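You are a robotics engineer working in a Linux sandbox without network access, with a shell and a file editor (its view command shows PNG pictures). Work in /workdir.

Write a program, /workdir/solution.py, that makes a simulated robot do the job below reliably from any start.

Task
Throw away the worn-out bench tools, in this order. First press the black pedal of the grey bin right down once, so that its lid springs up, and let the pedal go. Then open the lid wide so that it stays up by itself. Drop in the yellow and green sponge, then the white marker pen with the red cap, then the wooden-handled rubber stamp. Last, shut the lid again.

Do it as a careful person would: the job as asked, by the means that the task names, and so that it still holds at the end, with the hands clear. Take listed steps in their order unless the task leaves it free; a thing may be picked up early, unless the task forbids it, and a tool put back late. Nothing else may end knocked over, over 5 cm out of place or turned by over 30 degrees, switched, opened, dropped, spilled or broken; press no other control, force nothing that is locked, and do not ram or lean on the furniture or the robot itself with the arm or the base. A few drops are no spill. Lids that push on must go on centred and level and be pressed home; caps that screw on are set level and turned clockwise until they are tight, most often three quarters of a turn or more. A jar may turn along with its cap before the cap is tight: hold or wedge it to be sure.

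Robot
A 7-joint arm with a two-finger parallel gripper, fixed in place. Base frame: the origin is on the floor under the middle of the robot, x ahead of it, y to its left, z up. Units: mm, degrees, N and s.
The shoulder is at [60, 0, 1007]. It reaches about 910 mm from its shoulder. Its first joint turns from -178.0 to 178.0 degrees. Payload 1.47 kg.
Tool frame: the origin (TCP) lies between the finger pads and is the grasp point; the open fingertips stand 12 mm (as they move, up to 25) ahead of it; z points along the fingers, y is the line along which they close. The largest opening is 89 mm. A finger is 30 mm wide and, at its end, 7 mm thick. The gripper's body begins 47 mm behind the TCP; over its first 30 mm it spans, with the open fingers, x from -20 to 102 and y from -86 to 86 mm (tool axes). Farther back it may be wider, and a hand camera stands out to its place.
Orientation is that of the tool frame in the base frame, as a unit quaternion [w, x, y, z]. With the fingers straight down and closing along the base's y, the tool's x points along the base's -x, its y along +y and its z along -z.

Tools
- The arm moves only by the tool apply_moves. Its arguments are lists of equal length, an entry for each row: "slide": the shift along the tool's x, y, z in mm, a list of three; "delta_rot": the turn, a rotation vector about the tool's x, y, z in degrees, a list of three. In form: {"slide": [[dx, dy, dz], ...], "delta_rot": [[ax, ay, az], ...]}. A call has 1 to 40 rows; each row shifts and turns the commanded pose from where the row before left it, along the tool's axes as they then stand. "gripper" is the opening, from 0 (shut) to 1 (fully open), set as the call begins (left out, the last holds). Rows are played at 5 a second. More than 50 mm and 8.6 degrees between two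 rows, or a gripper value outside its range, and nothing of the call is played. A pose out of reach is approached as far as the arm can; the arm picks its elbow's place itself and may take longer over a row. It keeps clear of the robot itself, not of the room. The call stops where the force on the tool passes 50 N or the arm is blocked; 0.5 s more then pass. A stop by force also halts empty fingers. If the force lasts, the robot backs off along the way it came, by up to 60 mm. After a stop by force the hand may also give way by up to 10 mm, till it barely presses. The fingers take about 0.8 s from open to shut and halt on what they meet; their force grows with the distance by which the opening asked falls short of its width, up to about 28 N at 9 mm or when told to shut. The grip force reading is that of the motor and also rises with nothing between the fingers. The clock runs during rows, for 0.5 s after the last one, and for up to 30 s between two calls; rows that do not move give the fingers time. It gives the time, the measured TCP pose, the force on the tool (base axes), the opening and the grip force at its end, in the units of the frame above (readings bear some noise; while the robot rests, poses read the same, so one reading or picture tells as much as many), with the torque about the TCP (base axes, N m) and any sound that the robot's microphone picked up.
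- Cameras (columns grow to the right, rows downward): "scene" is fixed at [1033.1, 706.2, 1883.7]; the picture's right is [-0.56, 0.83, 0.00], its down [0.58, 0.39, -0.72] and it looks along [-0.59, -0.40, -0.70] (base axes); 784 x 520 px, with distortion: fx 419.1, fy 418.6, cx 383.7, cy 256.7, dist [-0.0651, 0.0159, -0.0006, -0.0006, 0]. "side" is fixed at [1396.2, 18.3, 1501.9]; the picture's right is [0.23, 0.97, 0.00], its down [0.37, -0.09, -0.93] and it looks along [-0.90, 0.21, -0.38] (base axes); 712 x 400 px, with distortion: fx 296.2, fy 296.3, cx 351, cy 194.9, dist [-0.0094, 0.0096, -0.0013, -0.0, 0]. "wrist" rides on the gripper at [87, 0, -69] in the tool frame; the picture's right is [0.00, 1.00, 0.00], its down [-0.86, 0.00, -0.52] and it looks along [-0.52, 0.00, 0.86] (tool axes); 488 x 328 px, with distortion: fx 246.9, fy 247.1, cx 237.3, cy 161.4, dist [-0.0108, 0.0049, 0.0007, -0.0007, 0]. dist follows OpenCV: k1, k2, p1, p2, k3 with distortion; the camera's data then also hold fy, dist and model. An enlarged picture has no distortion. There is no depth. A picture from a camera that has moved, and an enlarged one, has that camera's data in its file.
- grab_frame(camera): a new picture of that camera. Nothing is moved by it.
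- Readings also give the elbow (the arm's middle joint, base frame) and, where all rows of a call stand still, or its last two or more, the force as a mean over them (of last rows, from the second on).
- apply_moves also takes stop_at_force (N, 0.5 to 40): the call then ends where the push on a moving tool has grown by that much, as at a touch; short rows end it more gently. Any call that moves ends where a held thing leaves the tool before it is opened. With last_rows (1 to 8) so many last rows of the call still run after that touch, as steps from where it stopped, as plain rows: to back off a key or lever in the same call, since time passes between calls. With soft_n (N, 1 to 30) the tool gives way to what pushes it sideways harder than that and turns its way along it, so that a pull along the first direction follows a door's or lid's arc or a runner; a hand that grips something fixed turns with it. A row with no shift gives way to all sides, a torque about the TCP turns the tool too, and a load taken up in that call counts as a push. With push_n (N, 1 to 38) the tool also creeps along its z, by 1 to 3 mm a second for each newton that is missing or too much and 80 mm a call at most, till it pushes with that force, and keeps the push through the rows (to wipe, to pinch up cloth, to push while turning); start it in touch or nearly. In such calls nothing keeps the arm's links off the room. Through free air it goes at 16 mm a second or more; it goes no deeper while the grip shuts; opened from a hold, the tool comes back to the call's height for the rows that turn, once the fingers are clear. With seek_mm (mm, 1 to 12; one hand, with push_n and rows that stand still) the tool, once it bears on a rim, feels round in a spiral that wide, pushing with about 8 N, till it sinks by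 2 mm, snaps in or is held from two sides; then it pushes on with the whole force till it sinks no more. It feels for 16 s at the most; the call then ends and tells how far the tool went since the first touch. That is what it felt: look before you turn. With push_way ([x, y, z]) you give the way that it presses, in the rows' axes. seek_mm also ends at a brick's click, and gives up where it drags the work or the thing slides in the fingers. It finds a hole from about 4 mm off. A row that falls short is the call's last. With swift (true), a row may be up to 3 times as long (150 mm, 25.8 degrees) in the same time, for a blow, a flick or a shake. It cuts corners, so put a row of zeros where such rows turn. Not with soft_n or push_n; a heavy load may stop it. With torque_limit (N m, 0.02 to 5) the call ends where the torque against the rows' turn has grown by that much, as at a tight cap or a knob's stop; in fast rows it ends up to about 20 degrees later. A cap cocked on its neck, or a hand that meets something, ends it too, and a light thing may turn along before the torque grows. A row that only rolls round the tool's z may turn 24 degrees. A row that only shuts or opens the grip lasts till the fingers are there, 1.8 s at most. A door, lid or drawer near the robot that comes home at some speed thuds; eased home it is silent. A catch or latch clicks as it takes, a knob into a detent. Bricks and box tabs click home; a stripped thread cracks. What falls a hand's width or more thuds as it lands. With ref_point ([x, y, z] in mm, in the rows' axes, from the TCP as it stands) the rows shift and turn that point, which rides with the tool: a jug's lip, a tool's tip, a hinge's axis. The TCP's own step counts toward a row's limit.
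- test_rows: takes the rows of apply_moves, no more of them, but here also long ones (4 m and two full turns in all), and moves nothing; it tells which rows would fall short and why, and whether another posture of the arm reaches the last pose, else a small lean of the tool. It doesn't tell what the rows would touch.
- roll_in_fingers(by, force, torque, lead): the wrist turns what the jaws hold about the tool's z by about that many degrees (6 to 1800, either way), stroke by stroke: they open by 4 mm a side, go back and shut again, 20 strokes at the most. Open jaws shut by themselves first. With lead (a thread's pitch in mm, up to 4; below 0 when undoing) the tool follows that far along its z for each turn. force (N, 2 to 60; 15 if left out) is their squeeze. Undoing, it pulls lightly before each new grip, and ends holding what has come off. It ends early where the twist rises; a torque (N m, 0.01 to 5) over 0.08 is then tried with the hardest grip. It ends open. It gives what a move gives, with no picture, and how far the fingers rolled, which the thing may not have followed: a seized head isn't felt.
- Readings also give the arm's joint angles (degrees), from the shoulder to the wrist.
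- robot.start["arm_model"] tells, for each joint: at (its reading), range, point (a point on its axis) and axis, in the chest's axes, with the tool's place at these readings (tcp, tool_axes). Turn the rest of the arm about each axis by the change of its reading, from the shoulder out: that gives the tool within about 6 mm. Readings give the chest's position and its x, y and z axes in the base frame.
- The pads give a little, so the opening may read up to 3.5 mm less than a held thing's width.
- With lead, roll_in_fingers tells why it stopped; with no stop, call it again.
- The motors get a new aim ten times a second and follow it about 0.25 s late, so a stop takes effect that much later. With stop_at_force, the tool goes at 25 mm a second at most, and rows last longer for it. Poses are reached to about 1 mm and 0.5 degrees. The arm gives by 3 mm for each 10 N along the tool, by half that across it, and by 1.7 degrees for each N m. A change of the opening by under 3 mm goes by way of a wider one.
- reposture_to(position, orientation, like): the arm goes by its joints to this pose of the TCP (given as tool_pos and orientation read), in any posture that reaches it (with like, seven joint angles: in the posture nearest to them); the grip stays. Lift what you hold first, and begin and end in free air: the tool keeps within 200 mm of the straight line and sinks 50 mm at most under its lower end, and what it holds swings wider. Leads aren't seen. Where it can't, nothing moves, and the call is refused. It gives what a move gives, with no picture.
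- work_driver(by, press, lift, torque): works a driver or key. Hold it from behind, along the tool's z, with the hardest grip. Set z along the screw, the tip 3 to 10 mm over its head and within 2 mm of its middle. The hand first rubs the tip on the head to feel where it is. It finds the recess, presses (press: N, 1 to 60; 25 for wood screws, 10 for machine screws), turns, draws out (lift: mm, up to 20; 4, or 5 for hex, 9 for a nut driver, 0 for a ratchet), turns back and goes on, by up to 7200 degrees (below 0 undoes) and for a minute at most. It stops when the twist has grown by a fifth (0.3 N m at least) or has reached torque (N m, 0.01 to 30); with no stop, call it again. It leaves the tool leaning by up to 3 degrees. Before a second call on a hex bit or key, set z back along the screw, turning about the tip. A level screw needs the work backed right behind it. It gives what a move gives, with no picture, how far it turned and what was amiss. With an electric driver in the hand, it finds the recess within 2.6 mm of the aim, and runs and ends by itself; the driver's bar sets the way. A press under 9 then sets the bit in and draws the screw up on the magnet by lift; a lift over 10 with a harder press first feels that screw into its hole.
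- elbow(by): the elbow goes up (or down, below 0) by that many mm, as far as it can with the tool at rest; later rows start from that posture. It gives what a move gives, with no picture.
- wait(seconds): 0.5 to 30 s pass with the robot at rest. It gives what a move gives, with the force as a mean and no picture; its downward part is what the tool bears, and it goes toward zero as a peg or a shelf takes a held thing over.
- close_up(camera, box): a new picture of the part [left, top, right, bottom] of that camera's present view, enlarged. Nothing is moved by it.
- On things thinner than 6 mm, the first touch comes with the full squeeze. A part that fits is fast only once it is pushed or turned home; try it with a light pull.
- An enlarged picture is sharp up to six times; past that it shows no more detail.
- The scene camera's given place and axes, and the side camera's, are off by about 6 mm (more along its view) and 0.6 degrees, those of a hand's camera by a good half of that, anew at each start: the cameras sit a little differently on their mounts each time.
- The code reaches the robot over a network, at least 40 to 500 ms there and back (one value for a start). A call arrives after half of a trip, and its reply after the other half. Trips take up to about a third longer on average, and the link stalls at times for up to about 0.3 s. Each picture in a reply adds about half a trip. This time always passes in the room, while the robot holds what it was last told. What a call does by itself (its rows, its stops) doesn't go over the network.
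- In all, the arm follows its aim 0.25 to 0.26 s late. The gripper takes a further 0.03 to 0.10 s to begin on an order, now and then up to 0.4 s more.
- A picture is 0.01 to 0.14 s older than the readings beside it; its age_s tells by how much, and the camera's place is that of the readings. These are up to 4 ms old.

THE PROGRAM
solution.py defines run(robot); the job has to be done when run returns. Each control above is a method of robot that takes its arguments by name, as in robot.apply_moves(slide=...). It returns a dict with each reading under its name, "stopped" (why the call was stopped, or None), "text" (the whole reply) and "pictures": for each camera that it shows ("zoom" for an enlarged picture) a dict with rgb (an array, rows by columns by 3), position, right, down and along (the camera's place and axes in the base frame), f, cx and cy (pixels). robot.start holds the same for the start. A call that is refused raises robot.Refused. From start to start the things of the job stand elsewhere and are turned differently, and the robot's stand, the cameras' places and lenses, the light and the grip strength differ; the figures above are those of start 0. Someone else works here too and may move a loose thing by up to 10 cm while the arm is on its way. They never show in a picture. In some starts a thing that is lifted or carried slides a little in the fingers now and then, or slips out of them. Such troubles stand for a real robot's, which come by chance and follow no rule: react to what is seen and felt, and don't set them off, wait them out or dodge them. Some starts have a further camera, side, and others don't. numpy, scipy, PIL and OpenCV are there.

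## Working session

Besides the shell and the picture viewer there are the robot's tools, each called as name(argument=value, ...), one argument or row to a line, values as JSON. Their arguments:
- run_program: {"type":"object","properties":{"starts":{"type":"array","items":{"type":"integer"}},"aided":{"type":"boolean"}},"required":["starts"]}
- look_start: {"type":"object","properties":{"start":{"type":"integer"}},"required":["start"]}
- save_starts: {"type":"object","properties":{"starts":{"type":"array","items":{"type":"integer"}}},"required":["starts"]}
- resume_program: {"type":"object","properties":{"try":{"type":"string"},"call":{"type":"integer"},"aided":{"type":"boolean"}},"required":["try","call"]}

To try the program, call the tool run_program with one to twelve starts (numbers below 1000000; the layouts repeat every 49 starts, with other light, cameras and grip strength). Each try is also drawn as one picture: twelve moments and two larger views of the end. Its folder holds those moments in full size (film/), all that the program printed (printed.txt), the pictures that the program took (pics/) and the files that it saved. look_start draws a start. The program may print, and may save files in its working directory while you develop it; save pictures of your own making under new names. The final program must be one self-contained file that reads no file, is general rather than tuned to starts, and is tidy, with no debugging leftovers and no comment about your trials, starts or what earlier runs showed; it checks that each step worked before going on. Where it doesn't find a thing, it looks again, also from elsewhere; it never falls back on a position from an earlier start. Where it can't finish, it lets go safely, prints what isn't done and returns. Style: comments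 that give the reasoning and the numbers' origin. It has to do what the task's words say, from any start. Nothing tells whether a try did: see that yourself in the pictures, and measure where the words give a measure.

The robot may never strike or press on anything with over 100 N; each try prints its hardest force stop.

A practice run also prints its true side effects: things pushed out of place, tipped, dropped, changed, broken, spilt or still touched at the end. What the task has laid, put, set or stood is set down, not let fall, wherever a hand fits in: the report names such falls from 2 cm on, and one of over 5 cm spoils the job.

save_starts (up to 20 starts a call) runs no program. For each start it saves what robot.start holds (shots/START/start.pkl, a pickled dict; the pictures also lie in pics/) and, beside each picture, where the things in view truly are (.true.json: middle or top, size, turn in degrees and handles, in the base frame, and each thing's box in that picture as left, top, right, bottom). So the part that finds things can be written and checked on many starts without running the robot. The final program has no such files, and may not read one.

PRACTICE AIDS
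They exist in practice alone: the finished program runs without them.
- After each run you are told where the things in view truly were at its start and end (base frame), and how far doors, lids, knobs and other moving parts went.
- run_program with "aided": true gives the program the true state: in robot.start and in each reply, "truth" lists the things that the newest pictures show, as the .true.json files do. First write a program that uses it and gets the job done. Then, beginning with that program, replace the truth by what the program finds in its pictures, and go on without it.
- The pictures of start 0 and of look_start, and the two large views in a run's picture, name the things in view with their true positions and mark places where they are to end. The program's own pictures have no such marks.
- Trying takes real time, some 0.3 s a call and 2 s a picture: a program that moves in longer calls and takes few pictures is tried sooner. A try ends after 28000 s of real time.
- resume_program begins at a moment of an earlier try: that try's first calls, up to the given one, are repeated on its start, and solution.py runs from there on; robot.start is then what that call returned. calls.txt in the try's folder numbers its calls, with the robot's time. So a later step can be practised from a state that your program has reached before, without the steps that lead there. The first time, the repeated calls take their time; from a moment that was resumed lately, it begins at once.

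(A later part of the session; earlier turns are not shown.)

```bash
cd /workdir; ls; ls parts dev; wc -l parts/*; cat dev/build.sh; cat parts/10_head.py parts/20_arm.py parts/30_plan.py
```

```text
dev
parts
pics
runs
shots
solution.py
start0
dev:
aided_full.py
aided_job.py
alike.png
base0.py
build.sh
c0.png
c1.png
c2.png
c3.png
calib.py
corr.pkl
corr_true.pkl
data.py
ed.py
h_blind.py
h_place.py
h_shift.py
m.png
m1.png
m2.png
m3.png
mock.py
mock_a.txt
mock_b.txt
mont.py
mp.py
null.py
parts_v1
parts_v2
portrait.py
rect.py
shim.py
show.py
summ.py
t.py
t2.py
t3.py
t4.py
t5.py
t6.py
t7.py
t7_0.pkl
t7_1.pkl
t8.py
t8.txt
t9.py
tmp.py
widths.py

parts:
10_head.py
20_arm.py
30_plan.py
40_ways.py
50_things.py
60_picture.py
65_binsight.py
70_thingsight.py
80_job.py
  140 parts/10_head.py
   92 parts/20_arm.py
  219 parts/30_plan.py
  149 parts/40_ways.py
   85 parts/50_things.py
  164 parts/60_picture.py
  126 parts/65_binsight.py
   81 parts/70_thingsight.py
  314 parts/80_job.py
 1370 total
#!/bin/bash
# build.sh dev [hooks.py] | final
cd /workdir
if [ "$1" = final ]; then cat parts/*.py > solution.py; else cat parts/*.py dev/shim.py $2 > solution.py; fi
python -c "import runpy; runpy.run_path('solution.py')" && (python -m pyflakes solution.py 2>/dev/null | head -5; wc -l solution.py)
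"""Throws a sponge, a marker pen and a rubber stamp into a pedal bin.

Steps: press the pedal once and let it go (the lid sinks again), lift the lid by
its tab till it stands, drop the three things in, and ease the lid shut.

All places come from the pictures: shapes of known size are fitted to them. Each
movement is picked from many ways of holding the hand, by following each way with
a model of the arm and weighing its reach and its room. Units: mm, degrees, N.
"""
import contextlib
import dataclasses
import functools
import itertools

import cv2
import numpy as np
from scipy import ndimage, optimize
from scipy.spatial.transform import Rotation

X, Y, UP = np.eye(3)

# Sizes of the bench and the bin, measured in rectified pictures. Heights are over
# the bench; "out" is the distance from the bin's axis toward the pedal.
BENCH = 760.0
BIN_RADIUS, BIN_HEIGHT = 125.0, 345.0
HINGE_BACK, HINGE_HEIGHT = 127.0, 349.0
TAB_OUT, TAB_HALF_WIDTH = 146.0, 35.0
TAB_UNDER, TAB_TOP = 3.5, 8.5           # over the lid's flat underside
PEDAL_OUT, PEDAL_HALF_WIDTH, PEDAL_TOP = 172.0, 45.0, 44.0
PEDAL_TRAVEL = 29.0                     # 6.5 degrees on a lever of 250 mm
LID_BY_PEDAL, LID_STANDS, LID_STOP = 68.0, 80.0, 94.0

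REACH = 910.0                           # of the arm, from its shoulder
OPEN = 89.0                             # the largest opening of the fingers
FORK = 62.0                             # an opening in which the lid lies loosely


class Trouble(Exception):
    """A step can't be done as things stand."""


# ---------------------------------------------------------------- geometry

def unit(v):
    return v / np.linalg.norm(v, axis=-1, keepdims=True)


def level(v):
    """The direction of v on the bench."""
    return unit(v * [1.0, 1.0, 0.0])


def sin(degrees):
    return np.sin(np.radians(degrees))


def cos(degrees):
    return np.cos(np.radians(degrees))


def bearing(v):
    return np.degrees(np.arctan2(v[..., 1], v[..., 0]))


def turn(axis, degrees):
    """Rotation matrices about one unit axis, for one angle or an array of them."""
    k = np.cross(np.eye(3), axis)
    a = np.asarray(degrees, float)[..., None, None]
    return np.eye(3) + sin(a) * k + (1 - cos(a)) * (k @ k)


def tool_axes(z, y):
    """The tool's axes, as columns: fingers along z, closing as nearly along y as they can."""
    x = unit(np.cross(y, z))
    return np.column_stack([x, np.cross(z, x), z])


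def leaning(toward, tilt):
    """Straight down, tilted by that many degrees toward a level direction."""
    return toward * sin(tilt) - UP * cos(tilt)


def solid_distance(*beyond):
    """Signed distance to a solid, from the distances beyond its mutually square faces."""
    beyond = np.broadcast_arrays(*beyond)
    outside = np.sqrt(sum(np.maximum(d, 0) ** 2 for d in beyond))
    return outside + np.minimum(np.maximum.reduce(beyond), 0)


def climb(score, start, steps, rounds):
    """Pattern search for the highest score; the steps are halved in each round."""
    best = np.array(start, float)
    top = score(best)
    for halved in range(rounds):
        moves = [sign * step / 2 ** halved for step in np.diag(steps) if step.any() for sign in (1, -1)]
        for _ in range(8):
            before = top
            for move in moves:
                value = score(best + move)
                if value > top:
                    best, top = best + move, value
            if top == before:
                break
    return best, top


class Bin:
    """Where the bin stands. Its own axes point to the pedal, along the hinge, and up."""

    def __init__(self, x, y, yaw):
        self.place = np.array([x, y, yaw])
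        self.foot = np.array([x, y, BENCH])
        self.mouth = self.foot + BIN_HEIGHT * UP
        self.axes = turn(UP, yaw)
        self.front = self.axes[:, 0]

    def lid_frame(self, angle):
        """The middle of the lid's underside and the lid's axes, at one angle or many."""
        axes = self.axes @ turn(-Y, angle)
        hinge = self.foot - HINGE_BACK * self.front + HINGE_HEIGHT * UP
        return hinge + axes @ [HINGE_BACK, 0, BIN_HEIGHT - HINGE_HEIGHT], axes

    def distance(self, points, angle):
        """Distance of points [..., n, 3] from the bin, with its lid at angle [...]; None if that isn't known."""
        if angle is None:
            return np.minimum(self.distance(points, 0), self.distance(points, LID_STOP))
        x, y, z = np.moveaxis((points - self.foot) @ self.axes, -1, 0)
        wall = solid_distance(abs(np.hypot(x, y) - BIN_RADIUS + 4) - 4, z - BIN_HEIGHT)
        pedal = solid_distance(abs(x - BIN_RADIUS) - (PEDAL_OUT - BIN_RADIUS),
                               abs(y) - PEDAL_HALF_WIDTH, z - PEDAL_TOP)
        middle, axes = self.lid_frame(angle)
        x, y, z = np.moveaxis((points - middle[..., None, :]) @ axes, -1, 0)
        inward = BIN_RADIUS - np.hypot(x, y)
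        # The dome is 10 mm high at the rim, 25 mm high 20 mm farther in, and 41 mm at the top.
        dome = np.maximum.reduce([-inward, 0.8 * (z - 10) - 0.6 * inward, z - 20 - 0.24 * inward, z - 41])
        tab = solid_distance(abs(x - BIN_RADIUS) - (TAB_OUT - BIN_RADIUS), abs(y) - TAB_HALF_WIDTH,
                             np.maximum(z - TAB_TOP, TAB_UNDER - z))
        return np.minimum.reduce([wall, pedal, solid_distance(dome, -z), tab])


# ---------------------------------------------------------------- the arm's model

def tip_ahead(opening):
    """How far the fingertips stand ahead of the TCP. They ride on links of 55 mm, which
    gives the stated 12 mm when open and 25 mm at the most."""
    return np.sqrt(55.0 ** 2 - (opening / 2 - 9) ** 2) - 30


def hand_balls(opening):
    """Balls (x, y, z, radius, in tool axes) that fill the hand's outline in side views."""
    half, tip, spread = opening / 2, tip_ahead(opening), opening / OPEN
    balls = [(0, 0, -68, 22), (95, 0, -84, 21), (60, 0, -108, 15),          # palm, camera, its stalk
             (-38, 0, -93, 20), (-38, 0, -112, 20), (0, -45, -170, 13),     # box, plug
             (0, 0, -175, 40), (0, 0, -215, 40), (0, 0, -255, 40)]          # last link
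    for s in (1, -1):
        balls += [(0, 30 * s, -68, 22), (0, 23 * s, -100, 30), (0, 15 * s, -135, 37),
                  (14, 43 * s, -55, 8), (-14, 43 * s, -55, 8),              # body and its corners
                  (0, (half + 27) * s, tip - 60, 13),                       # finger links
                  (0, (43 + 34 * spread) * s, -45 - 25 * spread, 12)]
    return np.array(balls, float)


def finger_balls(opening):
    half, tip = opening / 2, tip_ahead(opening)
    return np.array([(x, (half + radius) * s, tip - back, radius) for s in (1, -1) for x in (-9, 9)
                     for back, radius in ((5, 5), (22, 7), (42, 10))], float)


class ArmModel:
    """Kinematics for many postures at once, from the model that the robot gives."""

    # Balls round the upper arm, the elbow, the forearm and the wrist: the joint that each
    # follows, its place from the shoulder with all joints at zero, and its radius.
    BALLS = np.array([(3, 0, 0, 190, 55), (3, 52, 22, 293, 58), (4, 52, -55, 293, 55), (4, -25, -50, 390, 58),
                      (4, -25, 0, 400, 52), (4, -25, 0, 455, 47), (5, -25, 0, 510, 47), (5, -25, -45, 570, 43),
                      (5, -25, -55, 635, 44), (6, -25, 15, 635, 52), (6, -65, 0, 650, 48)], float)

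    def __init__(self, start):
        model, chest = start["arm_model"], np.array(start["chest position"])
        self.low, self.high = np.array(model["range"]).T
        self.points, self.axes = model["point"] + chest, unit(np.array(model["axis"]))
        self.tcp, self.tool = model["tcp"] + chest, np.array(model["tool_axes"]).T
        # Restate the model for all joints at zero, so that readings can be used as they are.
        self.tcp, self.tool, self.points, self.axes, _ = self.forward(-np.array(model["at"]))
        self.shoulder = self.points[0]

    def forward(self, q):
        """TCP, tool axes, joint points, joint axes and link transforms for postures [..., 7]."""
        rot, shift = np.eye(3), np.zeros(q.shape[:-1] + (3,))
        points, axes, links = [], [], []
        for i, (point, axis) in enumerate(zip(self.points, self.axes)):
            points.append(rot @ point + shift)
            rot = rot @ turn(axis, q[..., i])
            shift = points[-1] - rot @ point
            axes.append(rot @ axis)
            links.append((rot, shift))
        return rot @ self.tcp + shift, rot @ self.tool, np.stack(points, -2), np.stack(axes, -2), links

    def solve(self, q, tcp, tool, rounds):
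        """Moves postures [n, 7] to poses by the least joint motion, as the robot's own control
        does, and tells which of them got there."""
        for _ in range(rounds):
            at, held, points, axes, _ = self.forward(q)
            twist = Rotation.from_matrix(tool @ held.transpose(0, 2, 1)).as_rotvec()
            error = np.hstack([(tcp - at) / 300, twist])        # 300 mm weigh as much as a radian
            moves = np.concatenate([np.cross(axes, at[:, None] - points) / 300, axes], -1)
            gram = moves.transpose(0, 2, 1) @ moves + 1e-3 * np.eye(6)
            step = np.degrees(moves @ np.linalg.solve(gram, error[..., None]))[..., 0]
            q = q + step / np.maximum(1, abs(step).max(-1, keepdims=True) / 25)
        return q, np.linalg.norm(error, axis=-1) < 0.004

    def posture(self, tcp, tool, swing):
        """Elbow-up postures for poses [n], the upper arm turned aside by about swing [n]."""
        q = np.zeros((len(tcp), 7))
        q[:, 0] = bearing(tcp - 250 * tool[:, :, 2] - self.shoulder) - swing
        q[:, 1], q[:, 2], q[:, 3] = 5, swing, 95
        # The last three joints turn about z, y and z of the forearm.
        wrist = self.forward(q)[4][3][0].transpose(0, 2, 1) @ tool @ self.tool.T
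        q[:, 4] = bearing(wrist[:, :, 2])
        q[:, 5] = np.degrees(np.arccos(np.clip(wrist[:, 2, 2], -1, 1)))
        q[:, 6] = bearing(wrist[:, 2] * [-1, 1, 1])
        q, reached = self.solve(q, tcp, tool, 16)
        return (q + 180) % 360 - 180, reached

    def balls(self, q, on_tool):
        """The TCP, and the middles and radii of the arm's balls and then of those on the tool."""
        tcp, tool, _, _, links = self.forward(q)
        arm = [links[int(b[0]) - 1][0] @ (self.shoulder + b[1:4]) + links[int(b[0]) - 1][1] for b in self.BALLS]
        hand = tcp[..., None, :] + on_tool[:, :3] @ np.swapaxes(tool, -1, -2)
        return tcp, np.concatenate([np.stack(arm, -2), hand], -2), np.r_[self.BALLS[:, 4], on_tool[:, 3]]


# ---------------------------------------------------------------- planning and moving

class Arm:
    """Picks movements that keep clear of what is known to be there, and plays them."""

    MAST, MAST_HEAD = np.array([-95.0, 170.0]), np.array([-78.0, 188.0, 1532.0])    # on the robot's stand

    def __init__(self, robot, clutter):
        self.robot, self.clutter = robot, clutter
        self.model = ArmModel(robot.start)
        self.random = np.random.default_rng(0)
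        self.bin = Bin(5 * REACH, 0, 180)   # out of the way until it is found
        self.lid = 0.0                      # the lid's angle; None while it isn't known
        self.way = None                     # TCPs and tool axes of the movement in hand
        self.sounds = ""
        self.load = None                    # a ball round what the fingers hold, in tool axes
        self.avoid = []                     # balls round things that are to stay where they are
        self.note(robot.start)
        self.aim = self.pose

    def note(self, reply):
        w, x, y, z = reply["orientation"]
        self.pose = np.array(reply["tool_pos"]), Rotation.from_quat([x, y, z, w]).as_matrix()
        self.joints, self.width = np.array(reply["joint angles"]), reply["grip_width"]
        self.force, self.grip_force = np.array(reply["contact_force"]), reply["grip_force"]
        self.sounds += str(reply.get("heard", ""))
        return not reply["stopped"]

    def settle(self):
        """Rows count from the commanded pose; at rest in free air that is the measured one."""
        self.note(self.robot.wait(seconds=0.5))
        self.aim = self.pose

    def outward(self, point):
        return level(point - self.model.shoulder)

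    def own_balls(self):
        """Balls (x, y, z, radius) round the arm and the hand as they stand."""
        _, at, radii = self.model.balls(self.joints, np.vstack([hand_balls(self.width), finger_balls(self.width)]))
        return np.column_stack([at, radii])

    def strain(self, q, lid, opening, fingers, wish):
        """For postures [..., 7]: how awkward and cramped each is, the least room round it, and its TCP.

        wish is the room that the hand would like; the fingers count unless they are to touch the bin.
        """
        hand = hand_balls(opening)
        on_tool = np.vstack([hand] + [finger_balls(opening)] * fingers + [self.load] * bool(self.load))
        tcp, at, radii = self.model.balls(q, on_tool)
        arm = len(self.model.BALLS)
        body = arm + len(hand)
        gap = self.bin.distance(at, lid)
        gap[..., :body] = np.minimum(gap[..., :body], at[..., :body, 2] - BENCH)
        for ball in self.avoid:
            gap = np.minimum(gap, np.linalg.norm(at - ball[:3], axis=-1) - ball[3])
        gap = np.minimum(gap, np.linalg.norm(at[..., :2] - self.MAST, axis=-1) - 25)
        gap = np.minimum(gap, np.linalg.norm(at - self.MAST_HEAD, axis=-1) - 110)
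        # From the wrist on, the arm can also meet its own foot and shoulder.
        own = at[..., arm - 4:, :] - self.model.shoulder
        own = np.minimum(solid_distance(np.linalg.norm(own[..., :2], axis=-1) - 65, own[..., 2]),
                         np.linalg.norm(own - 30 * UP, axis=-1) - 125)
        gap[..., arm - 4:] = np.minimum(gap[..., arm - 4:], own)
        gap -= radii
        # The elbow can be foretold to about 10 mm only, so the arm counts as that much thicker.
        arm_room, hand_room = gap[..., :arm].min(-1) - 10, gap[..., arm:].min(-1)
        to_end = np.minimum(q - self.model.low, self.model.high - q).min(-1)
        bent = q[..., 3] - 23               # the arm is straight with its fourth joint at 23 degrees
        sunk = (self.clutter.top(at, radii) - at[..., 2] + radii).max(-1)

        def lack(have, want):
            return np.maximum(1 - have / want, 0) ** 2

        cost = (4 * lack(arm_room, 50) + 4 * lack(hand_room, wish) + 3 * lack(to_end, 25) + 4 * lack(bent, 35)
                + np.clip(sunk + 15, 0, 75) / 25)
        fits = (to_end > 4) & (bent > 8)
        return cost, np.where(fits, np.minimum(arm_room, hand_room), -100), tcp

    def rank(self, ways, lid, opening, fingers):
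        """The ways (dislike, TCPs, tool axes) that the arm can follow, best first, with the postures to begin in."""
        dislike, tcps, tools = (np.array(column) for column in zip(*ways))
        # The wrist lies 247 mm behind the TCP and 76 mm aside, and at most 649 mm from the shoulder.
        wrists = np.linalg.norm(tcps - 247 * tools[..., 2] - self.model.shoulder, axis=-1)
        near = np.flatnonzero(wrists.max(-1) < 649 + 76)
        if not len(near):
            return []
        swings = (0, -40, 40)
        index = np.tile(near, len(swings))
        q, good = self.model.posture(tcps[index, 0], tools[index, 0], np.repeat(swings, len(near)))
        paths = q[:, None]
        for k in range(1, tcps.shape[1]):
            if good.any():
                index, paths = index[good], paths[good]
                q, good = self.model.solve(paths[:, -1], tcps[index, k], tools[index, k], 5)
                good &= ((q > self.model.low) & (q < self.model.high)).all(-1)
                paths = np.concatenate([paths, q[:, None]], 1)
        index, paths = index[good], paths[good]
        cost, room, _ = self.strain(paths, lid, opening, fingers, 25)
        cost = (dislike[index] + cost.mean(-1) + cost.max(-1) + abs(paths[:, 0] - self.joints).sum(-1) / 400
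                + (np.diff(paths, axis=1) ** 2).sum((1, 2)) / 8000 + abs(paths[:, 0, 2]) / 150)
        return [(index[i], paths[i, 0]) for i in np.argsort(cost) if room[i].min() > 3]

    def route(self, goal):
        """Postures by which the joints get to the goal with room to spare, or None.

        Two postures on the way are drawn at random, ever closer round the best so far.
        """
        corners = np.linspace(self.joints, goal, 4)
        shares = np.linspace(0, 1, 14)[:, None]

        def weigh(routes):
            q = (routes[:, :-1, None] + shares * np.diff(routes, axis=1)[:, :, None]).reshape(len(routes), -1, 7)
            cost, room, tcp = self.strain(q, self.lid, self.width, True, 55)
            height = tcp[..., 2] - BENCH
            short = np.maximum(np.minimum(room[:, [0, -1]].min(-1) - 3, 25) - room.min(-1),
                               np.minimum(height[:, [0, -1]].min(-1) - 15, 120) - height.min(-1))
            # A short way of the tool also keeps what it carries over the bench.
            length = np.linalg.norm(np.diff(tcp, axis=1), axis=-1).sum(-1) / (200 if self.load else 600)
            effort = np.linalg.norm(np.diff(routes, axis=1), axis=-1).sum(-1) / 150
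            extra = cost.max(-1) - cost[:, [0, -1]].max(-1)
            return 2 * cost.mean(-1) + extra + length + effort + np.maximum(short, 0), short <= 0, extra

        _, clear, extra = weigh(corners[None])
        if clear[0] and extra[0] < 0.1:
            return corners[[0, -1]]
        for spread in (35, 25, 25, 15, 15, 8, 8, 4):
            routes = np.repeat(corners[None], 70, 0)
            routes[1:, 1:3] += self.random.normal(0, 0.7 * spread, (69, 1, 7))
            routes[1:, 1:3] += self.random.normal(0, 0.4 * spread, (69, 2, 7))
            cost, clear, _ = weigh(routes)
            corners = routes[cost.argmin()]
        return corners if clear[cost.argmin()] else None

    def swing_to(self, start, goal):
        """Goes by the joints, in stretches on which the tool keeps near the straight line."""
        tcp, tool = self.model.forward(np.linspace(start, goal, 9))[:2]
        bow = np.linalg.norm(tcp - np.linspace(tcp[0], tcp[-1], 9), axis=-1).max()
        sag, span = min(tcp[0, 2], tcp[-1, 2]) - tcp[:, 2].min(), abs(goal - start).max()
        if bow < 70 and sag < 20 and span < 150:
            x, y, z, w = Rotation.from_matrix(tool[-1]).as_quat().tolist()
            try:
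                return self.note(self.robot.reposture_to(position=tcp[-1].tolist(), orientation=[w, x, y, z],
                                                         like=goal.tolist()))
            except self.robot.Refused:
                if span < 25:       # so short a stretch can be felt along in rows, with the elbow still on course
                    self.settle()
                    return self.follow(tcp[1:], tool[1:], 25, stop_at_force=5)
        return self.swing_to(start, (start + goal) / 2) and self.swing_to((start + goal) / 2, goal)

    def rows(self, tcps, tools, step, twist):
        (at, held), slides, turns = self.aim, [], []
        for tcp, tool in zip(tcps, tools):
            whole = Rotation.from_matrix(held.T @ tool).as_rotvec(degrees=True)
            count = int(max(np.linalg.norm(tcp - at) / step, np.linalg.norm(whole) / twist)) + 1
            for i in range(count):
                now = held @ Rotation.from_rotvec(whole * i / count, degrees=True).as_matrix()
                slides.append(((tcp - at) / count @ now).tolist())
                turns.append((whole / count).tolist())
            at, held = tcp, tool
        return slides, turns

    def follow(self, tcps, tools, speed, **options):
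        """Takes the tool straight from pose to pose; False if the robot stopped on the way."""
        slides, turns = self.rows(tcps, tools, speed / 5, 6)
        for i in range(0, len(slides), 40):
            if not self.note(self.robot.apply_moves(slide=slides[i:i + 40], delta_rot=turns[i:i + 40], **options)):
                self.settle()
                return False
        self.aim = tcps[-1], tools[-1]
        return True

    def along(self, poses, speed, **options):
        """Follows a slice of the way in hand. A touch in the last 10 mm is the goal itself."""
        tcps, tools = (column[poses] for column in self.way)
        if not self.follow(tcps, tools, speed, **options) and np.linalg.norm(self.pose[0] - tcps[-1]) > 10:
            self.back_out()
            raise Trouble("the hand was stopped on its way")

    def back_out(self):
        """Retraces the way in hand, from the stretch that the tool is on."""
        tcps, tools = self.way
        off = np.linalg.norm(tcps - self.pose[0], axis=-1)
        passed = np.argmin(off[:-1] + off[1:] - np.linalg.norm(np.diff(tcps, axis=0), axis=-1))
        return self.follow(tcps[passed::-1], tools[passed::-1], 70)

    def grip(self, opening, rows=2):
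        still = [[0, 0, 0]] * rows
        self.note(self.robot.apply_moves(slide=still, delta_rot=still, gripper=opening / OPEN))

    def holds(self):
        # Empty fingers either shut fully or rest where asked with about 0.2 N; even the sponge takes 3 N.
        return self.width > 2 and self.grip_force > 0.8

    def release(self, opening):
        self.grip(opening, 6)
        self.load = None
        self.back_out()

    def approach(self, ways, lid=None, opening=OPEN, fingers=True):
        """Goes to the beginning of the best way, which becomes the way in hand."""
        lid = self.lid if lid is None else lid
        if not self.load and abs(self.width - opening) > 4:
            self.grip(opening)
        for index, posture in self.rank(ways, lid, opening, fingers)[:12]:
            _, tcps, tools = ways[index]
            route = self.route(posture)
            if route is None:
                continue
            arrived = all(self.swing_to(a, b) for a, b in zip(route, route[1:]))
            self.settle()
            if self.load and not self.holds():
                raise Trouble("it slipped out of the fingers")
            if arrived:
                slides, turns = self.rows(tcps, tools, 200, 45)
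                if "fall short" not in self.robot.test_rows(slide=slides, delta_rot=turns)["text"]:
                    self.way = np.array(tcps), np.array(tools)
                    return
        raise Trouble("the arm finds no clear way there")
```

```bash
cd /workdir; cat parts/40_ways.py parts/50_things.py parts/60_picture.py
```

```text
# ---------------------------------------------------------------- ways of doing each movement
# A way is (dislike, TCPs, tool axes): the poses of one movement, and how much it is worse than the ideal.

CAMERA_AT = np.array([87.0, 0.0, -69.0])    # the wrist camera, in tool axes


def ways_to_look(target, side, distances, slopes, spreads):
    """Shows the target to the wrist camera, best from the given side and at the first distance and slope."""
    ways = []
    for distance, slope, spread in itertools.product(distances, slopes, spreads):
        toward = -turn(UP, spread) @ side
        sight = leaning(toward, 90 - slope)
        for roll in range(0, 360, 45):
            # The line of sight leaves the tool's z by 24 degrees, which keeps it above the fingers.
            tool = tool_axes(sight, np.cross(UP, toward)) @ turn(UP, roll) @ turn(Y, 24)
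            dislike = abs(spread) / 25 + abs(distance - distances[0]) / 100 + abs(slope - slopes[0]) / 25
            ways.append((dislike, [target - distance * sight - tool @ CAMERA_AT], [tool]))
    return ways


def ways_to_press(pedal_bin):
    """Shut fingers, leaning away from the bin: from afar, over the pedal, on it, and right down."""
    ways = []
    spot = pedal_bin.foot + (PEDAL_OUT - 19) * pedal_bin.front + PEDAL_TOP * UP
    tip = np.array([(x, y, tip_ahead(0)) for x in (-14, 14) for y in (-7, 7)])
    for tilt, aside, roll in itertools.product((18, 28, 40), range(-75, 76, 25), range(0, 360, 30)):
        toward = -turn(UP, aside) @ pedal_bin.front
        tool = tool_axes(leaning(toward, tilt), np.cross(UP, toward)) @ turn(UP, roll)
        corners = tip @ tool.T
        # The lowest corner bears on the pedal and the foremost nears the wall; they share the pedal's depth.
        lowest = corners[corners[:, 2] < corners[:, 2].min() + 2]
        outer, inner = (lowest @ pedal_bin.front).min(), (corners @ pedal_bin.front).min()
        on = spot - corners.mean(0) * [1, 1, 0] - corners[:, 2].min() * UP
        on += (corners.mean(0) @ pedal_bin.front - (outer + inner) / 2 - 4) * pedal_bin.front
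        over = on + 20 * UP
        ways.append((tilt / 40 + (outer - inner) / 30,
                     [over - 90 * tool[:, 2] + 25 * pedal_bin.front, over, on, on - PEDAL_TRAVEL * UP], [tool] * 4))
    return ways


def fork_poses(pedal_bin, angles, spots, headings, slants, flip):
    """Poses of the half open hand with the lid's edge between its fingers.

    All is in the lid's axes. spots: the lower fingertip. headings: where the fingers point within
    the lid's plane, 0 being toward the hinge. slants: how steeply they point at its underside.
    """
    middle, axes = pedal_bin.lid_frame(angles)
    along = turn(UP, -headings) @ -X
    z = along * cos(slants)[:, None] + UP * sin(slants)[:, None]
    y = UP * cos(slants)[:, None] - along * sin(slants)[:, None]
    tcps = spots + FORK / 2 * y - tip_ahead(FORK) * z
    return middle + (axes @ tcps[..., None])[..., 0], axes @ np.stack([flip * np.cross(y, z), flip * y, z], -1)


def under_tab(headings):
    """The fingertip's spot under the tab, with the 30 mm wide finger 7 mm off the bin's rim."""
    headings = np.asarray(headings, float)
    return np.stack([BIN_RADIUS + 7 + 15 * abs(sin(headings)), 8 * sin(headings), TAB_UNDER + 0 * headings], -1)


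def off_tab(heading):
    """Two spots by which the lower finger leaves the tab of the shut lid: below it, then away."""
    below = under_tab(heading) - 16 * UP
    return np.array([below, below + 70 * unit(X + turn(UP, -heading) @ X)])


# The lid's angle at each pose. It is taken to just short of its stop, as a push on the stop tips the bin.
OPENING = np.r_[0, 0, np.linspace(0, LID_STOP - 1, 11), LID_STOP - 1, LID_STOP - 1]


def ways_to_open(pedal_bin):
    """The lower finger gets under the tab, takes it up along its arc, and leaves it."""
    ways = []
    share = np.clip((OPENING - 8) / (OPENING[-1] - 8), 0, 1)
    for heading, veer, low, high, flip in itertools.product(range(-100, 101, 25), (-25, 0, 25), (0, -18, -35),
                                                            (30, 55, 80), (1, -1)):
        if abs(heading + veer) <= 100:
            headings = heading + veer * share
            spots = under_tab(headings)
            spots[:2] = off_tab(heading)[::-1]
            # The upper finger is behind the lid, so the hand draws back along its own fingers.
            back = turn(UP, -headings[-1]) @ X * cos(high) - UP * sin(high)
            spots[-2:] += [-12 * UP, -12 * UP + 75 * back]
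            ways.append((abs(heading) / 100 - low / 50,
                         *fork_poses(pedal_bin, OPENING, spots, headings, low + (high - low) * share, flip)))
    return ways


def shutting(angle):
    return np.r_[angle, angle, np.linspace(angle - 14, 0, 10), 0, 0]


def ways_to_shut(pedal_bin, angle):
    """The fingers straddle the standing lid's edge. One pulls it over; the other bears it down, ending at the tab."""
    ways = []
    angles = shutting(angle)
    share = np.clip((angles - 8) / (angle - 8), 0, 1)
    pulling = np.clip((angles - 10) / 50, 0, 1)[:, None]      # under 60 degrees the lid surely sinks by its weight
    for heading, low, around, last, high, flip in itertools.product(
            range(-90, 91, 30), (0, -25), (0, -50, 50, -80, 80), range(-120, 121, 30), (15, 42), (1, -1)):
        if abs(last - heading) > 60 or abs(last - around) > (45 if around else 90):
            continue
        headings, slants = heading + (last - heading) * share, low + (high - low) * share
        # The edge is taken at the tab, or, where that is out of reach, farther round the rim.
        out = turn(UP, -around) @ X
        edge, thickness = ((BIN_RADIUS - 20) * out, 25) if around else (under_tab(last) - 7 * X, 5)
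        spots = pulling * edge + (1 - pulling) * under_tab(headings)
        # Slanted, the lower finger has to go farther in for the upper one to be behind the lid.
        spots += turn(UP, -headings) @ -X * FORK * np.maximum(sin(slants), 0)[:, None]
        spots[:2] -= (FORK * cos(high) - thickness) / 2 * UP
        spots[0] += 75 * unit(out + turn(UP, -last) @ X)
        spots[-2:] = off_tab(heading)
        ways.append((abs(heading) / 100 - low / 50 + high / 50 + abs(around) / 100,
                     *fork_poses(pedal_bin, angles, spots, headings, slants, flip)))
    return ways


def ways_to_grasp(thing, place, outward, backs):
    """Down along the fingers from each of the distances in backs, closing across the thing where it is narrow."""
    middle, axes = thing.pose(place)
    across, widths = thing.widths(place)
    leans = [(0, 0)] + list(itertools.product((12, 24, 36, 48), range(0, 360, 30)))
    ways = []
    for (y, excess), (tilt, aside) in itertools.product(zip(across, widths - widths.min()), leans):
        tool = tool_axes(leaning(turn(UP, aside) @ outward, tilt), y)
        uneven = np.degrees(np.arcsin(abs(tool[2, 1])))
        if excess > 22 or uneven > thing.uneven:
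            continue
        # The fingertips stay 4 mm over what the thing lies on, all the while they shut.
        drop = max(15 * abs(tool[2, 0]) + (w / 2 + 7) * abs(tool[2, 1]) - tip_ahead(w) * tool[2, 2]
                   for w in np.linspace(thing.opening, 20, 3))
        for grasp in thing.grasps:
            tcp = middle + axes @ grasp - 6 * tool[:, 2]
            tcp = tcp + max(BENCH + place[3] + 4 + drop - tcp[2], 0) / tool[2, 2] * tool[:, 2]
            ways.append((tilt / 30 + uneven / thing.uneven + excess / 15 + np.linalg.norm(grasp - thing.grasps[0]) / 15,
                         [tcp - back * tool[:, 2] for back in backs], [tool] * len(backs)))
    return ways


def ways_to_drop(pedal_bin, outward, load):
    """The ball round the load goes from over the bin's mouth down into it, so that it can't get out."""
    ways = []
    for tilt, depth, roll in itertools.product((0, 15, 30, 45), (70, 40, 15), range(0, 360, 30)):
        tool = tool_axes(leaning(outward, tilt), np.cross(UP, outward)) @ turn(UP, roll)
        tcp = pedal_bin.mouth + 10 * pedal_bin.front - tool @ load[:3]
        ways.append((tilt / 40 - depth / 60, [tcp + (load[3] + 35) * UP, tcp, tcp - depth * UP], [tool] * 3))
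    return ways


# ---------------------------------------------------------------- the things' shapes

def block(x, y, low, high, corner):
    """The corners of a block, 2x by 2y, whose upright edges are rounded."""
    return np.array([(sx * (x - corner + corner * cos(a)), sy * (y - corner + corner * sin(a)), z)
                     for sx in (1, -1) for sy in (1, -1) for a in (0, 45, 90) for z in (low, high)])


def lathe(*profile):
    """Points on a body turned about z, from pairs of height and radius."""
    return np.array([(r * cos(a), r * sin(a), z) for z, r in profile for a in range(0, 360, 30)])


@dataclasses.dataclass(eq=False)
class Thing:
    """A thing to throw away. Its place is (x, y, yaw, height over the bench, side it rests on)."""

    name: str
    parts: list             # convex, as (colour, points)
    rests: list             # its turn for each side that it can rest on
    cues: tuple             # the colours that give it away
    cue_middle: np.ndarray  # the middle and the size of their main blot
    cue_area: float
    handle: slice           # the parts that go between the fingers
    grasps: list            # points to take it by, the best first
    uneven: float           # how far from level the fingers may close on it
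    opening: float          # of the fingers as they come down: 15 mm to spare on each side
    squeeze: float = 0.0    # the opening asked for to hold it, as a share of its width

    def __post_init__(self):
        self.points = np.vstack([points for _, points in self.parts])
        self.radius = np.linalg.norm(self.points, axis=1).max() + 5

    def pose(self, place):
        """Its middle and its axes."""
        axes = turn(UP, place[2]) @ self.rests[int(place[4])]
        return np.array([place[0], place[1], BENCH + place[3] - (self.points @ axes[2]).min()]), axes

    def middle(self, place):
        return self.pose(place)[0]

    def widths(self, place):
        """Level directions, 15 degrees apart, and how wide its handle is along each."""
        across = turn(UP, place[2] + np.arange(0, 360, 15)) @ X
        handle = np.vstack([points for _, points in self.parts[self.handle]]) @ self.pose(place)[1].T
        return across, np.ptp(handle @ across.T, axis=0)

    def balls(self, place):
        """Three balls along its longest side that hold it."""
        middle, axes = self.pose(place)
        size = np.ptp(self.points, axis=0)
        longest = size * (size == size.max())
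        radius = np.linalg.norm(size - longest) / 2 + 5
        return [(*(middle + share * axes @ longest), radius) for share in (-0.3, 0, 0.3)]


def moved(before, after):
    """Whether two places differ by twice as much as two sightings of one place do."""
    shift, twist = np.linalg.norm((after - before)[:2]), abs(sin(after[2] - before[2]))
    return shift > 12 or twist > sin(15) or after[4] != before[4]


# Sizes as measured in rectified pictures. A thing that has slipped may rest on any of its sides.
# A hard grip wrings the soft sponge out of the fingers, so it is squeezed by a quarter of its width only.
FLAT = np.eye(3)
SPONGE = Thing("sponge",
               parts=[("yellow", block(45, 30, -16, 8, 7)), ("scourer", block(45, 30, 8, 16, 7))],
               rests=[FLAT, turn(X, 180), turn(X, 90), turn(Y, 90)],
               cues=("yellow", "scourer"), cue_middle=4 * UP, cue_area=5400,
               handle=np.s_[:], grasps=[0 * X, 25 * X, -25 * X], uneven=14, opening=OPEN, squeeze=0.75)
MARKER = Thing("marker pen",
               parts=[("red", lathe((-67.5, 8), (-61, 8))), ("white", lathe((-61, 8.5), (18, 8.5))),
                      ("red", lathe((19, 9.3), (67.5, 8.7)))],
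               rests=[turn(Y, 90)],
               cues=("red",), cue_middle=43 * UP, cue_area=850,
               handle=np.s_[:], grasps=[0 * UP, 40 * UP, -40 * UP], uneven=12, opening=48)
STAMP = Thing("rubber stamp",
              parts=[("wood", block(31, 16, -35, -17, 2)), ("wood", lathe((-17, 7.5), (10, 8.5))),
                     ("wood", lathe((5, 8), (14, 14), (23, 16), (31, 14), (37, 8), (39, 0)))],
              rests=[FLAT, turn(X, 90), turn(Y, 110)],
              cues=("wood",), cue_middle=-8 * UP, cue_area=2400,
              handle=np.s_[1:], grasps=[22 * UP], uneven=25, opening=62)
THINGS = (SPONGE, MARKER, STAMP)


# ---------------------------------------------------------------- pictures

PATCH_SCALE = 0.4       # pixels for a millimetre, at which things are compared with their models


def ramp(value, low, high):
    """0 at low, 1 at high, and even in between."""
    return np.clip((value - low) / (high - low), 0, 1)


class Picture:
    """A picture with its camera. Places in it are complex numbers: column + row * 1j."""

    def __init__(self, data):
        self.rgb = np.float32(data["rgb"])
        self.stated = np.array(data["position"]), np.array([data["right"], data["down"], data["along"]]).T
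        self.fx, self.fy = data["f"], data.get("fy", data["f"])
        self.centre = complex(data["cx"] - 0.5, data["cy"] - 0.5)       # counted from the first pixel's middle
        self.distortion = data.get("dist", np.zeros(5))
        self.position, self.axes = self.stated
        # In logarithms, the exposure is the same offset everywhere; the 15 quiets the grain of dark parts.
        red, green, blue = np.moveaxis(np.log(cv2.GaussianBlur(self.rgb, (0, 0), 0.8) + 15), -1, 0)
        self.light, self.redness, self.blueness = (red + green + blue) / 3, red - green, blue - green
        self.shape = green.shape
        # A squared gradient tells an edge's direction whichever of its sides is the lighter.
        slopes = [cv2.Sobel(c, -1, 1, 0) / 8 + 1j * cv2.Sobel(c, -1, 0, 1) / 8
                  for c in (self.light, self.redness, self.blueness)]
        self.edges = sum(slope ** 2 for slope in slopes)
        self.lines = self.edges / (sum(abs(slope) ** 2 for slope in slopes) + 0.04 ** 2)
        self.seen = np.ones(self.shape, np.float32)

    def hide(self, balls):
        """Marks what is behind the robot's own balls as not seen."""
        for ball, spot in zip(balls, self.project(balls[:, :3])):
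            depth = (ball[:3] - self.position) @ self.axes[:, 2]
            if depth > ball[3] + 15:
                radius = self.fx * (ball[3] + 7) / depth
                cv2.circle(self.seen, (int(spot.real), int(spot.imag)), int(radius), 0, -1)

    def correct(self, correction):
        """Shifts (mm) and turns (degrees) the camera from its stated place, in its own axes."""
        position, axes = self.stated
        self.position = position + axes @ correction[:3]
        self.axes = axes @ Rotation.from_rotvec(correction[3:], degrees=True).as_matrix()

    def project(self, points):
        """Where points show; far outside the picture if they are beside or behind the camera."""
        x, y, z = np.moveaxis((points - self.position) @ self.axes, -1, 0)
        ahead = z > np.hypot(x, y) / 2
        x, y = x / np.where(ahead, z, np.inf), y / np.where(ahead, z, np.inf)
        k1, k2, p1, p2, k3 = self.distortion
        r2 = x * x + y * y
        gain = 1 + r2 * (k1 + r2 * (k2 + r2 * k3)) + 2 * (p1 * y + p2 * x)
        spots = self.centre + self.fx * (x * gain + p2 * r2) + 1j * self.fy * (y * gain + p1 * r2)
        return np.where(ahead, spots, -9000 - 9000j)

    def sample(self, layer, spots):
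        return ndimage.map_coordinates(layer, [spots.imag, spots.real], order=1)

    def trace(self, points, tangents):
        """Where bits of an edge show, and their normals in the picture."""
        spots = self.project(points)
        return spots, np.exp(1j * np.angle(self.project(points + tangents) - spots)) * 1j

    def support(self, points, tangents):
        """For bits of an edge: up to 1 where the picture has such an edge, 0 on average where it hasn't."""
        spots, normals = self.trace(points, tangents)
        return (self.sample(self.lines * self.seen, spots) / normals ** 2).real

    def scale(self, point):
        """Pixels for a millimetre at that point."""
        return self.fx / np.linalg.norm(point - self.position, axis=-1)

    def on_bench(self, spot, height):
        """The point at that height over the bench which shows at a spot; None over the horizon."""
        straight = spot
        for _ in range(4):      # undoes the distortion bit by bit
            off = straight - self.centre
            ray = self.axes @ [off.real / self.fx, off.imag / self.fy, 1]
            straight = straight + spot - self.project(self.position + ray)
        return self.position + ray * (BENCH + height - self.position[2]) / ray[2] if ray[2] < -0.1 else None

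    def patch(self, point):
        """A small picture of 300 mm round the point, at one scale however far off that is."""
        distance = np.linalg.norm(point - self.position)
        axes = tool_axes(unit(point - self.position), self.axes[:, 1])
        half = int(150 * PATCH_SCALE)
        rows, columns = (np.mgrid[-half:half, -half:half] + 0.5)[..., None] / PATCH_SCALE
        spots = self.project(point + columns * axes[:, 0] + rows * axes[:, 1])
        smooth = cv2.GaussianBlur(self.rgb, (0, 0), 0.35 * self.scale(point) / PATCH_SCALE)
        rgb = cv2.remap(smooth, np.float32(spots.real), np.float32(spots.imag), cv2.INTER_LINEAR,
                        borderMode=cv2.BORDER_REPLICATE)
        patch = Picture({"rgb": rgb, "position": self.position, "right": axes[:, 0], "down": axes[:, 1],
                         "along": axes[:, 2], "f": PATCH_SCALE * distance, "cx": half, "cy": half})
        patch.seen = self.sample(self.seen, spots)
        return patch

    def colours(self):
        """How well each pixel fits each colour, from 0 to 1.

        Redness and blueness as measured on the things: bench -0.46, -0.42; scourer -0.39, -0.31;
        yellow 0.05, -0.56; wood 0.24, -0.39; red 0.75, -0.06. The scourer is 0.47 lighter than
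        the bench round it, and the white barrel 1.4.
        """
        red, blue = self.redness, self.blueness
        green = ramp(-red, 0.16, 0.27) * ramp(-blue, 0.12, 0.21)
        # The bench's own lightness is a mean over some 100 mm round about.
        span = int(min(2 * 100 * self.fx / max(self.position[2] - BENCH, 100), 300)) | 1
        weight = green * self.seen + 1e-3
        lighter = self.light - cv2.blur(self.light * weight, (span, span)) / cv2.blur(weight, (span, span))
        warmth = red / np.maximum(-blue, 0.05)
        return {"green": green,
                "scourer": green * ramp(lighter, 0.08, 0.28),
                "yellow": ramp(red - blue, 0.2, 0.38) * ramp(warmth, 0.42, 0.28) * ramp(blue, -0.95, -0.8),
                "wood": ramp(red - blue, 0.2, 0.4) * ramp(warmth, 0.2, 0.4) * ramp(warmth, 1.6, 1.1),
                "red": ramp(red, 0.2, 0.45) * ramp(warmth, 1.2, 2.0) * ramp(blue, 0.3, 0.15),
                "white": ramp(np.hypot(red, blue), 0.3, 0.18) * ramp(lighter, 0.5, 0.95)}


class Clutter:
    """How high whatever else stands on the bench can be, on a grid of 20 mm.

    Wherever a camera sees the green bench, its line of sight has run through free air.
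    """

    CELL, HALF, HIGHEST = 20, 55, 260

    def __init__(self):
        x, y = np.mgrid[-self.HALF:self.HALF + 1, -self.HALF:self.HALF + 1] * float(self.CELL)
        self.cells = np.stack([x, y, BENCH + 0 * x], -1)
        self.heights = np.full(x.shape, float(self.HIGHEST))
        self.tops = np.zeros((4, *x.shape))

    def see(self, picture):
        levels = np.arange(0, self.HIGHEST, self.CELL)
        bare = cv2.erode(picture.colours["green"], np.ones((3, 3)))
        free = picture.sample(bare, picture.project(self.cells[:, :, None] + levels[:, None] * UP)) > 0.6
        self.lower(np.where(free, levels, self.HIGHEST).min(-1))

    def forget(self, point, radius):
        """Takes out a thing whose true shape is known."""
        self.lower(self.HIGHEST * (np.linalg.norm((self.cells - point)[..., :2], axis=-1) > radius))

    def lower(self, heights):
        self.heights = np.minimum(self.heights, heights)
        bench = np.uint8(self.heights == 0)
        if bench.any():
            cv2.fillConvexPoly(bench, cv2.convexHull(cv2.findNonZero(bench)), 1)
        # The bench's own edge doesn't count, nor does one level: a flat card seems to be that high.
        stands = cv2.erode(bench, np.ones((5, 5))) & (self.heights > self.CELL)
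        tops = np.where(stands, BENCH + self.heights - self.CELL / 2, 0)
        self.tops = np.array([cv2.dilate(tops, cv2.getStructuringElement(cv2.MORPH_ELLIPSE, (size, size)))
                              for size in (1, 3, 5, 7)])

    def near_bench(self, point):
        return (np.linalg.norm((self.cells[self.heights == 0] - point)[:, :2], axis=-1) < 150).any()

    def top(self, points, radii):
        """The highest top under each ball."""
        i, j = np.moveaxis(np.clip(np.rint(points[..., :2] / self.CELL).astype(int), -self.HALF, self.HALF), -1, 0)
        return self.tops[np.minimum(np.rint(radii / self.CELL).astype(int), 3), i + self.HALF, j + self.HALF]
```

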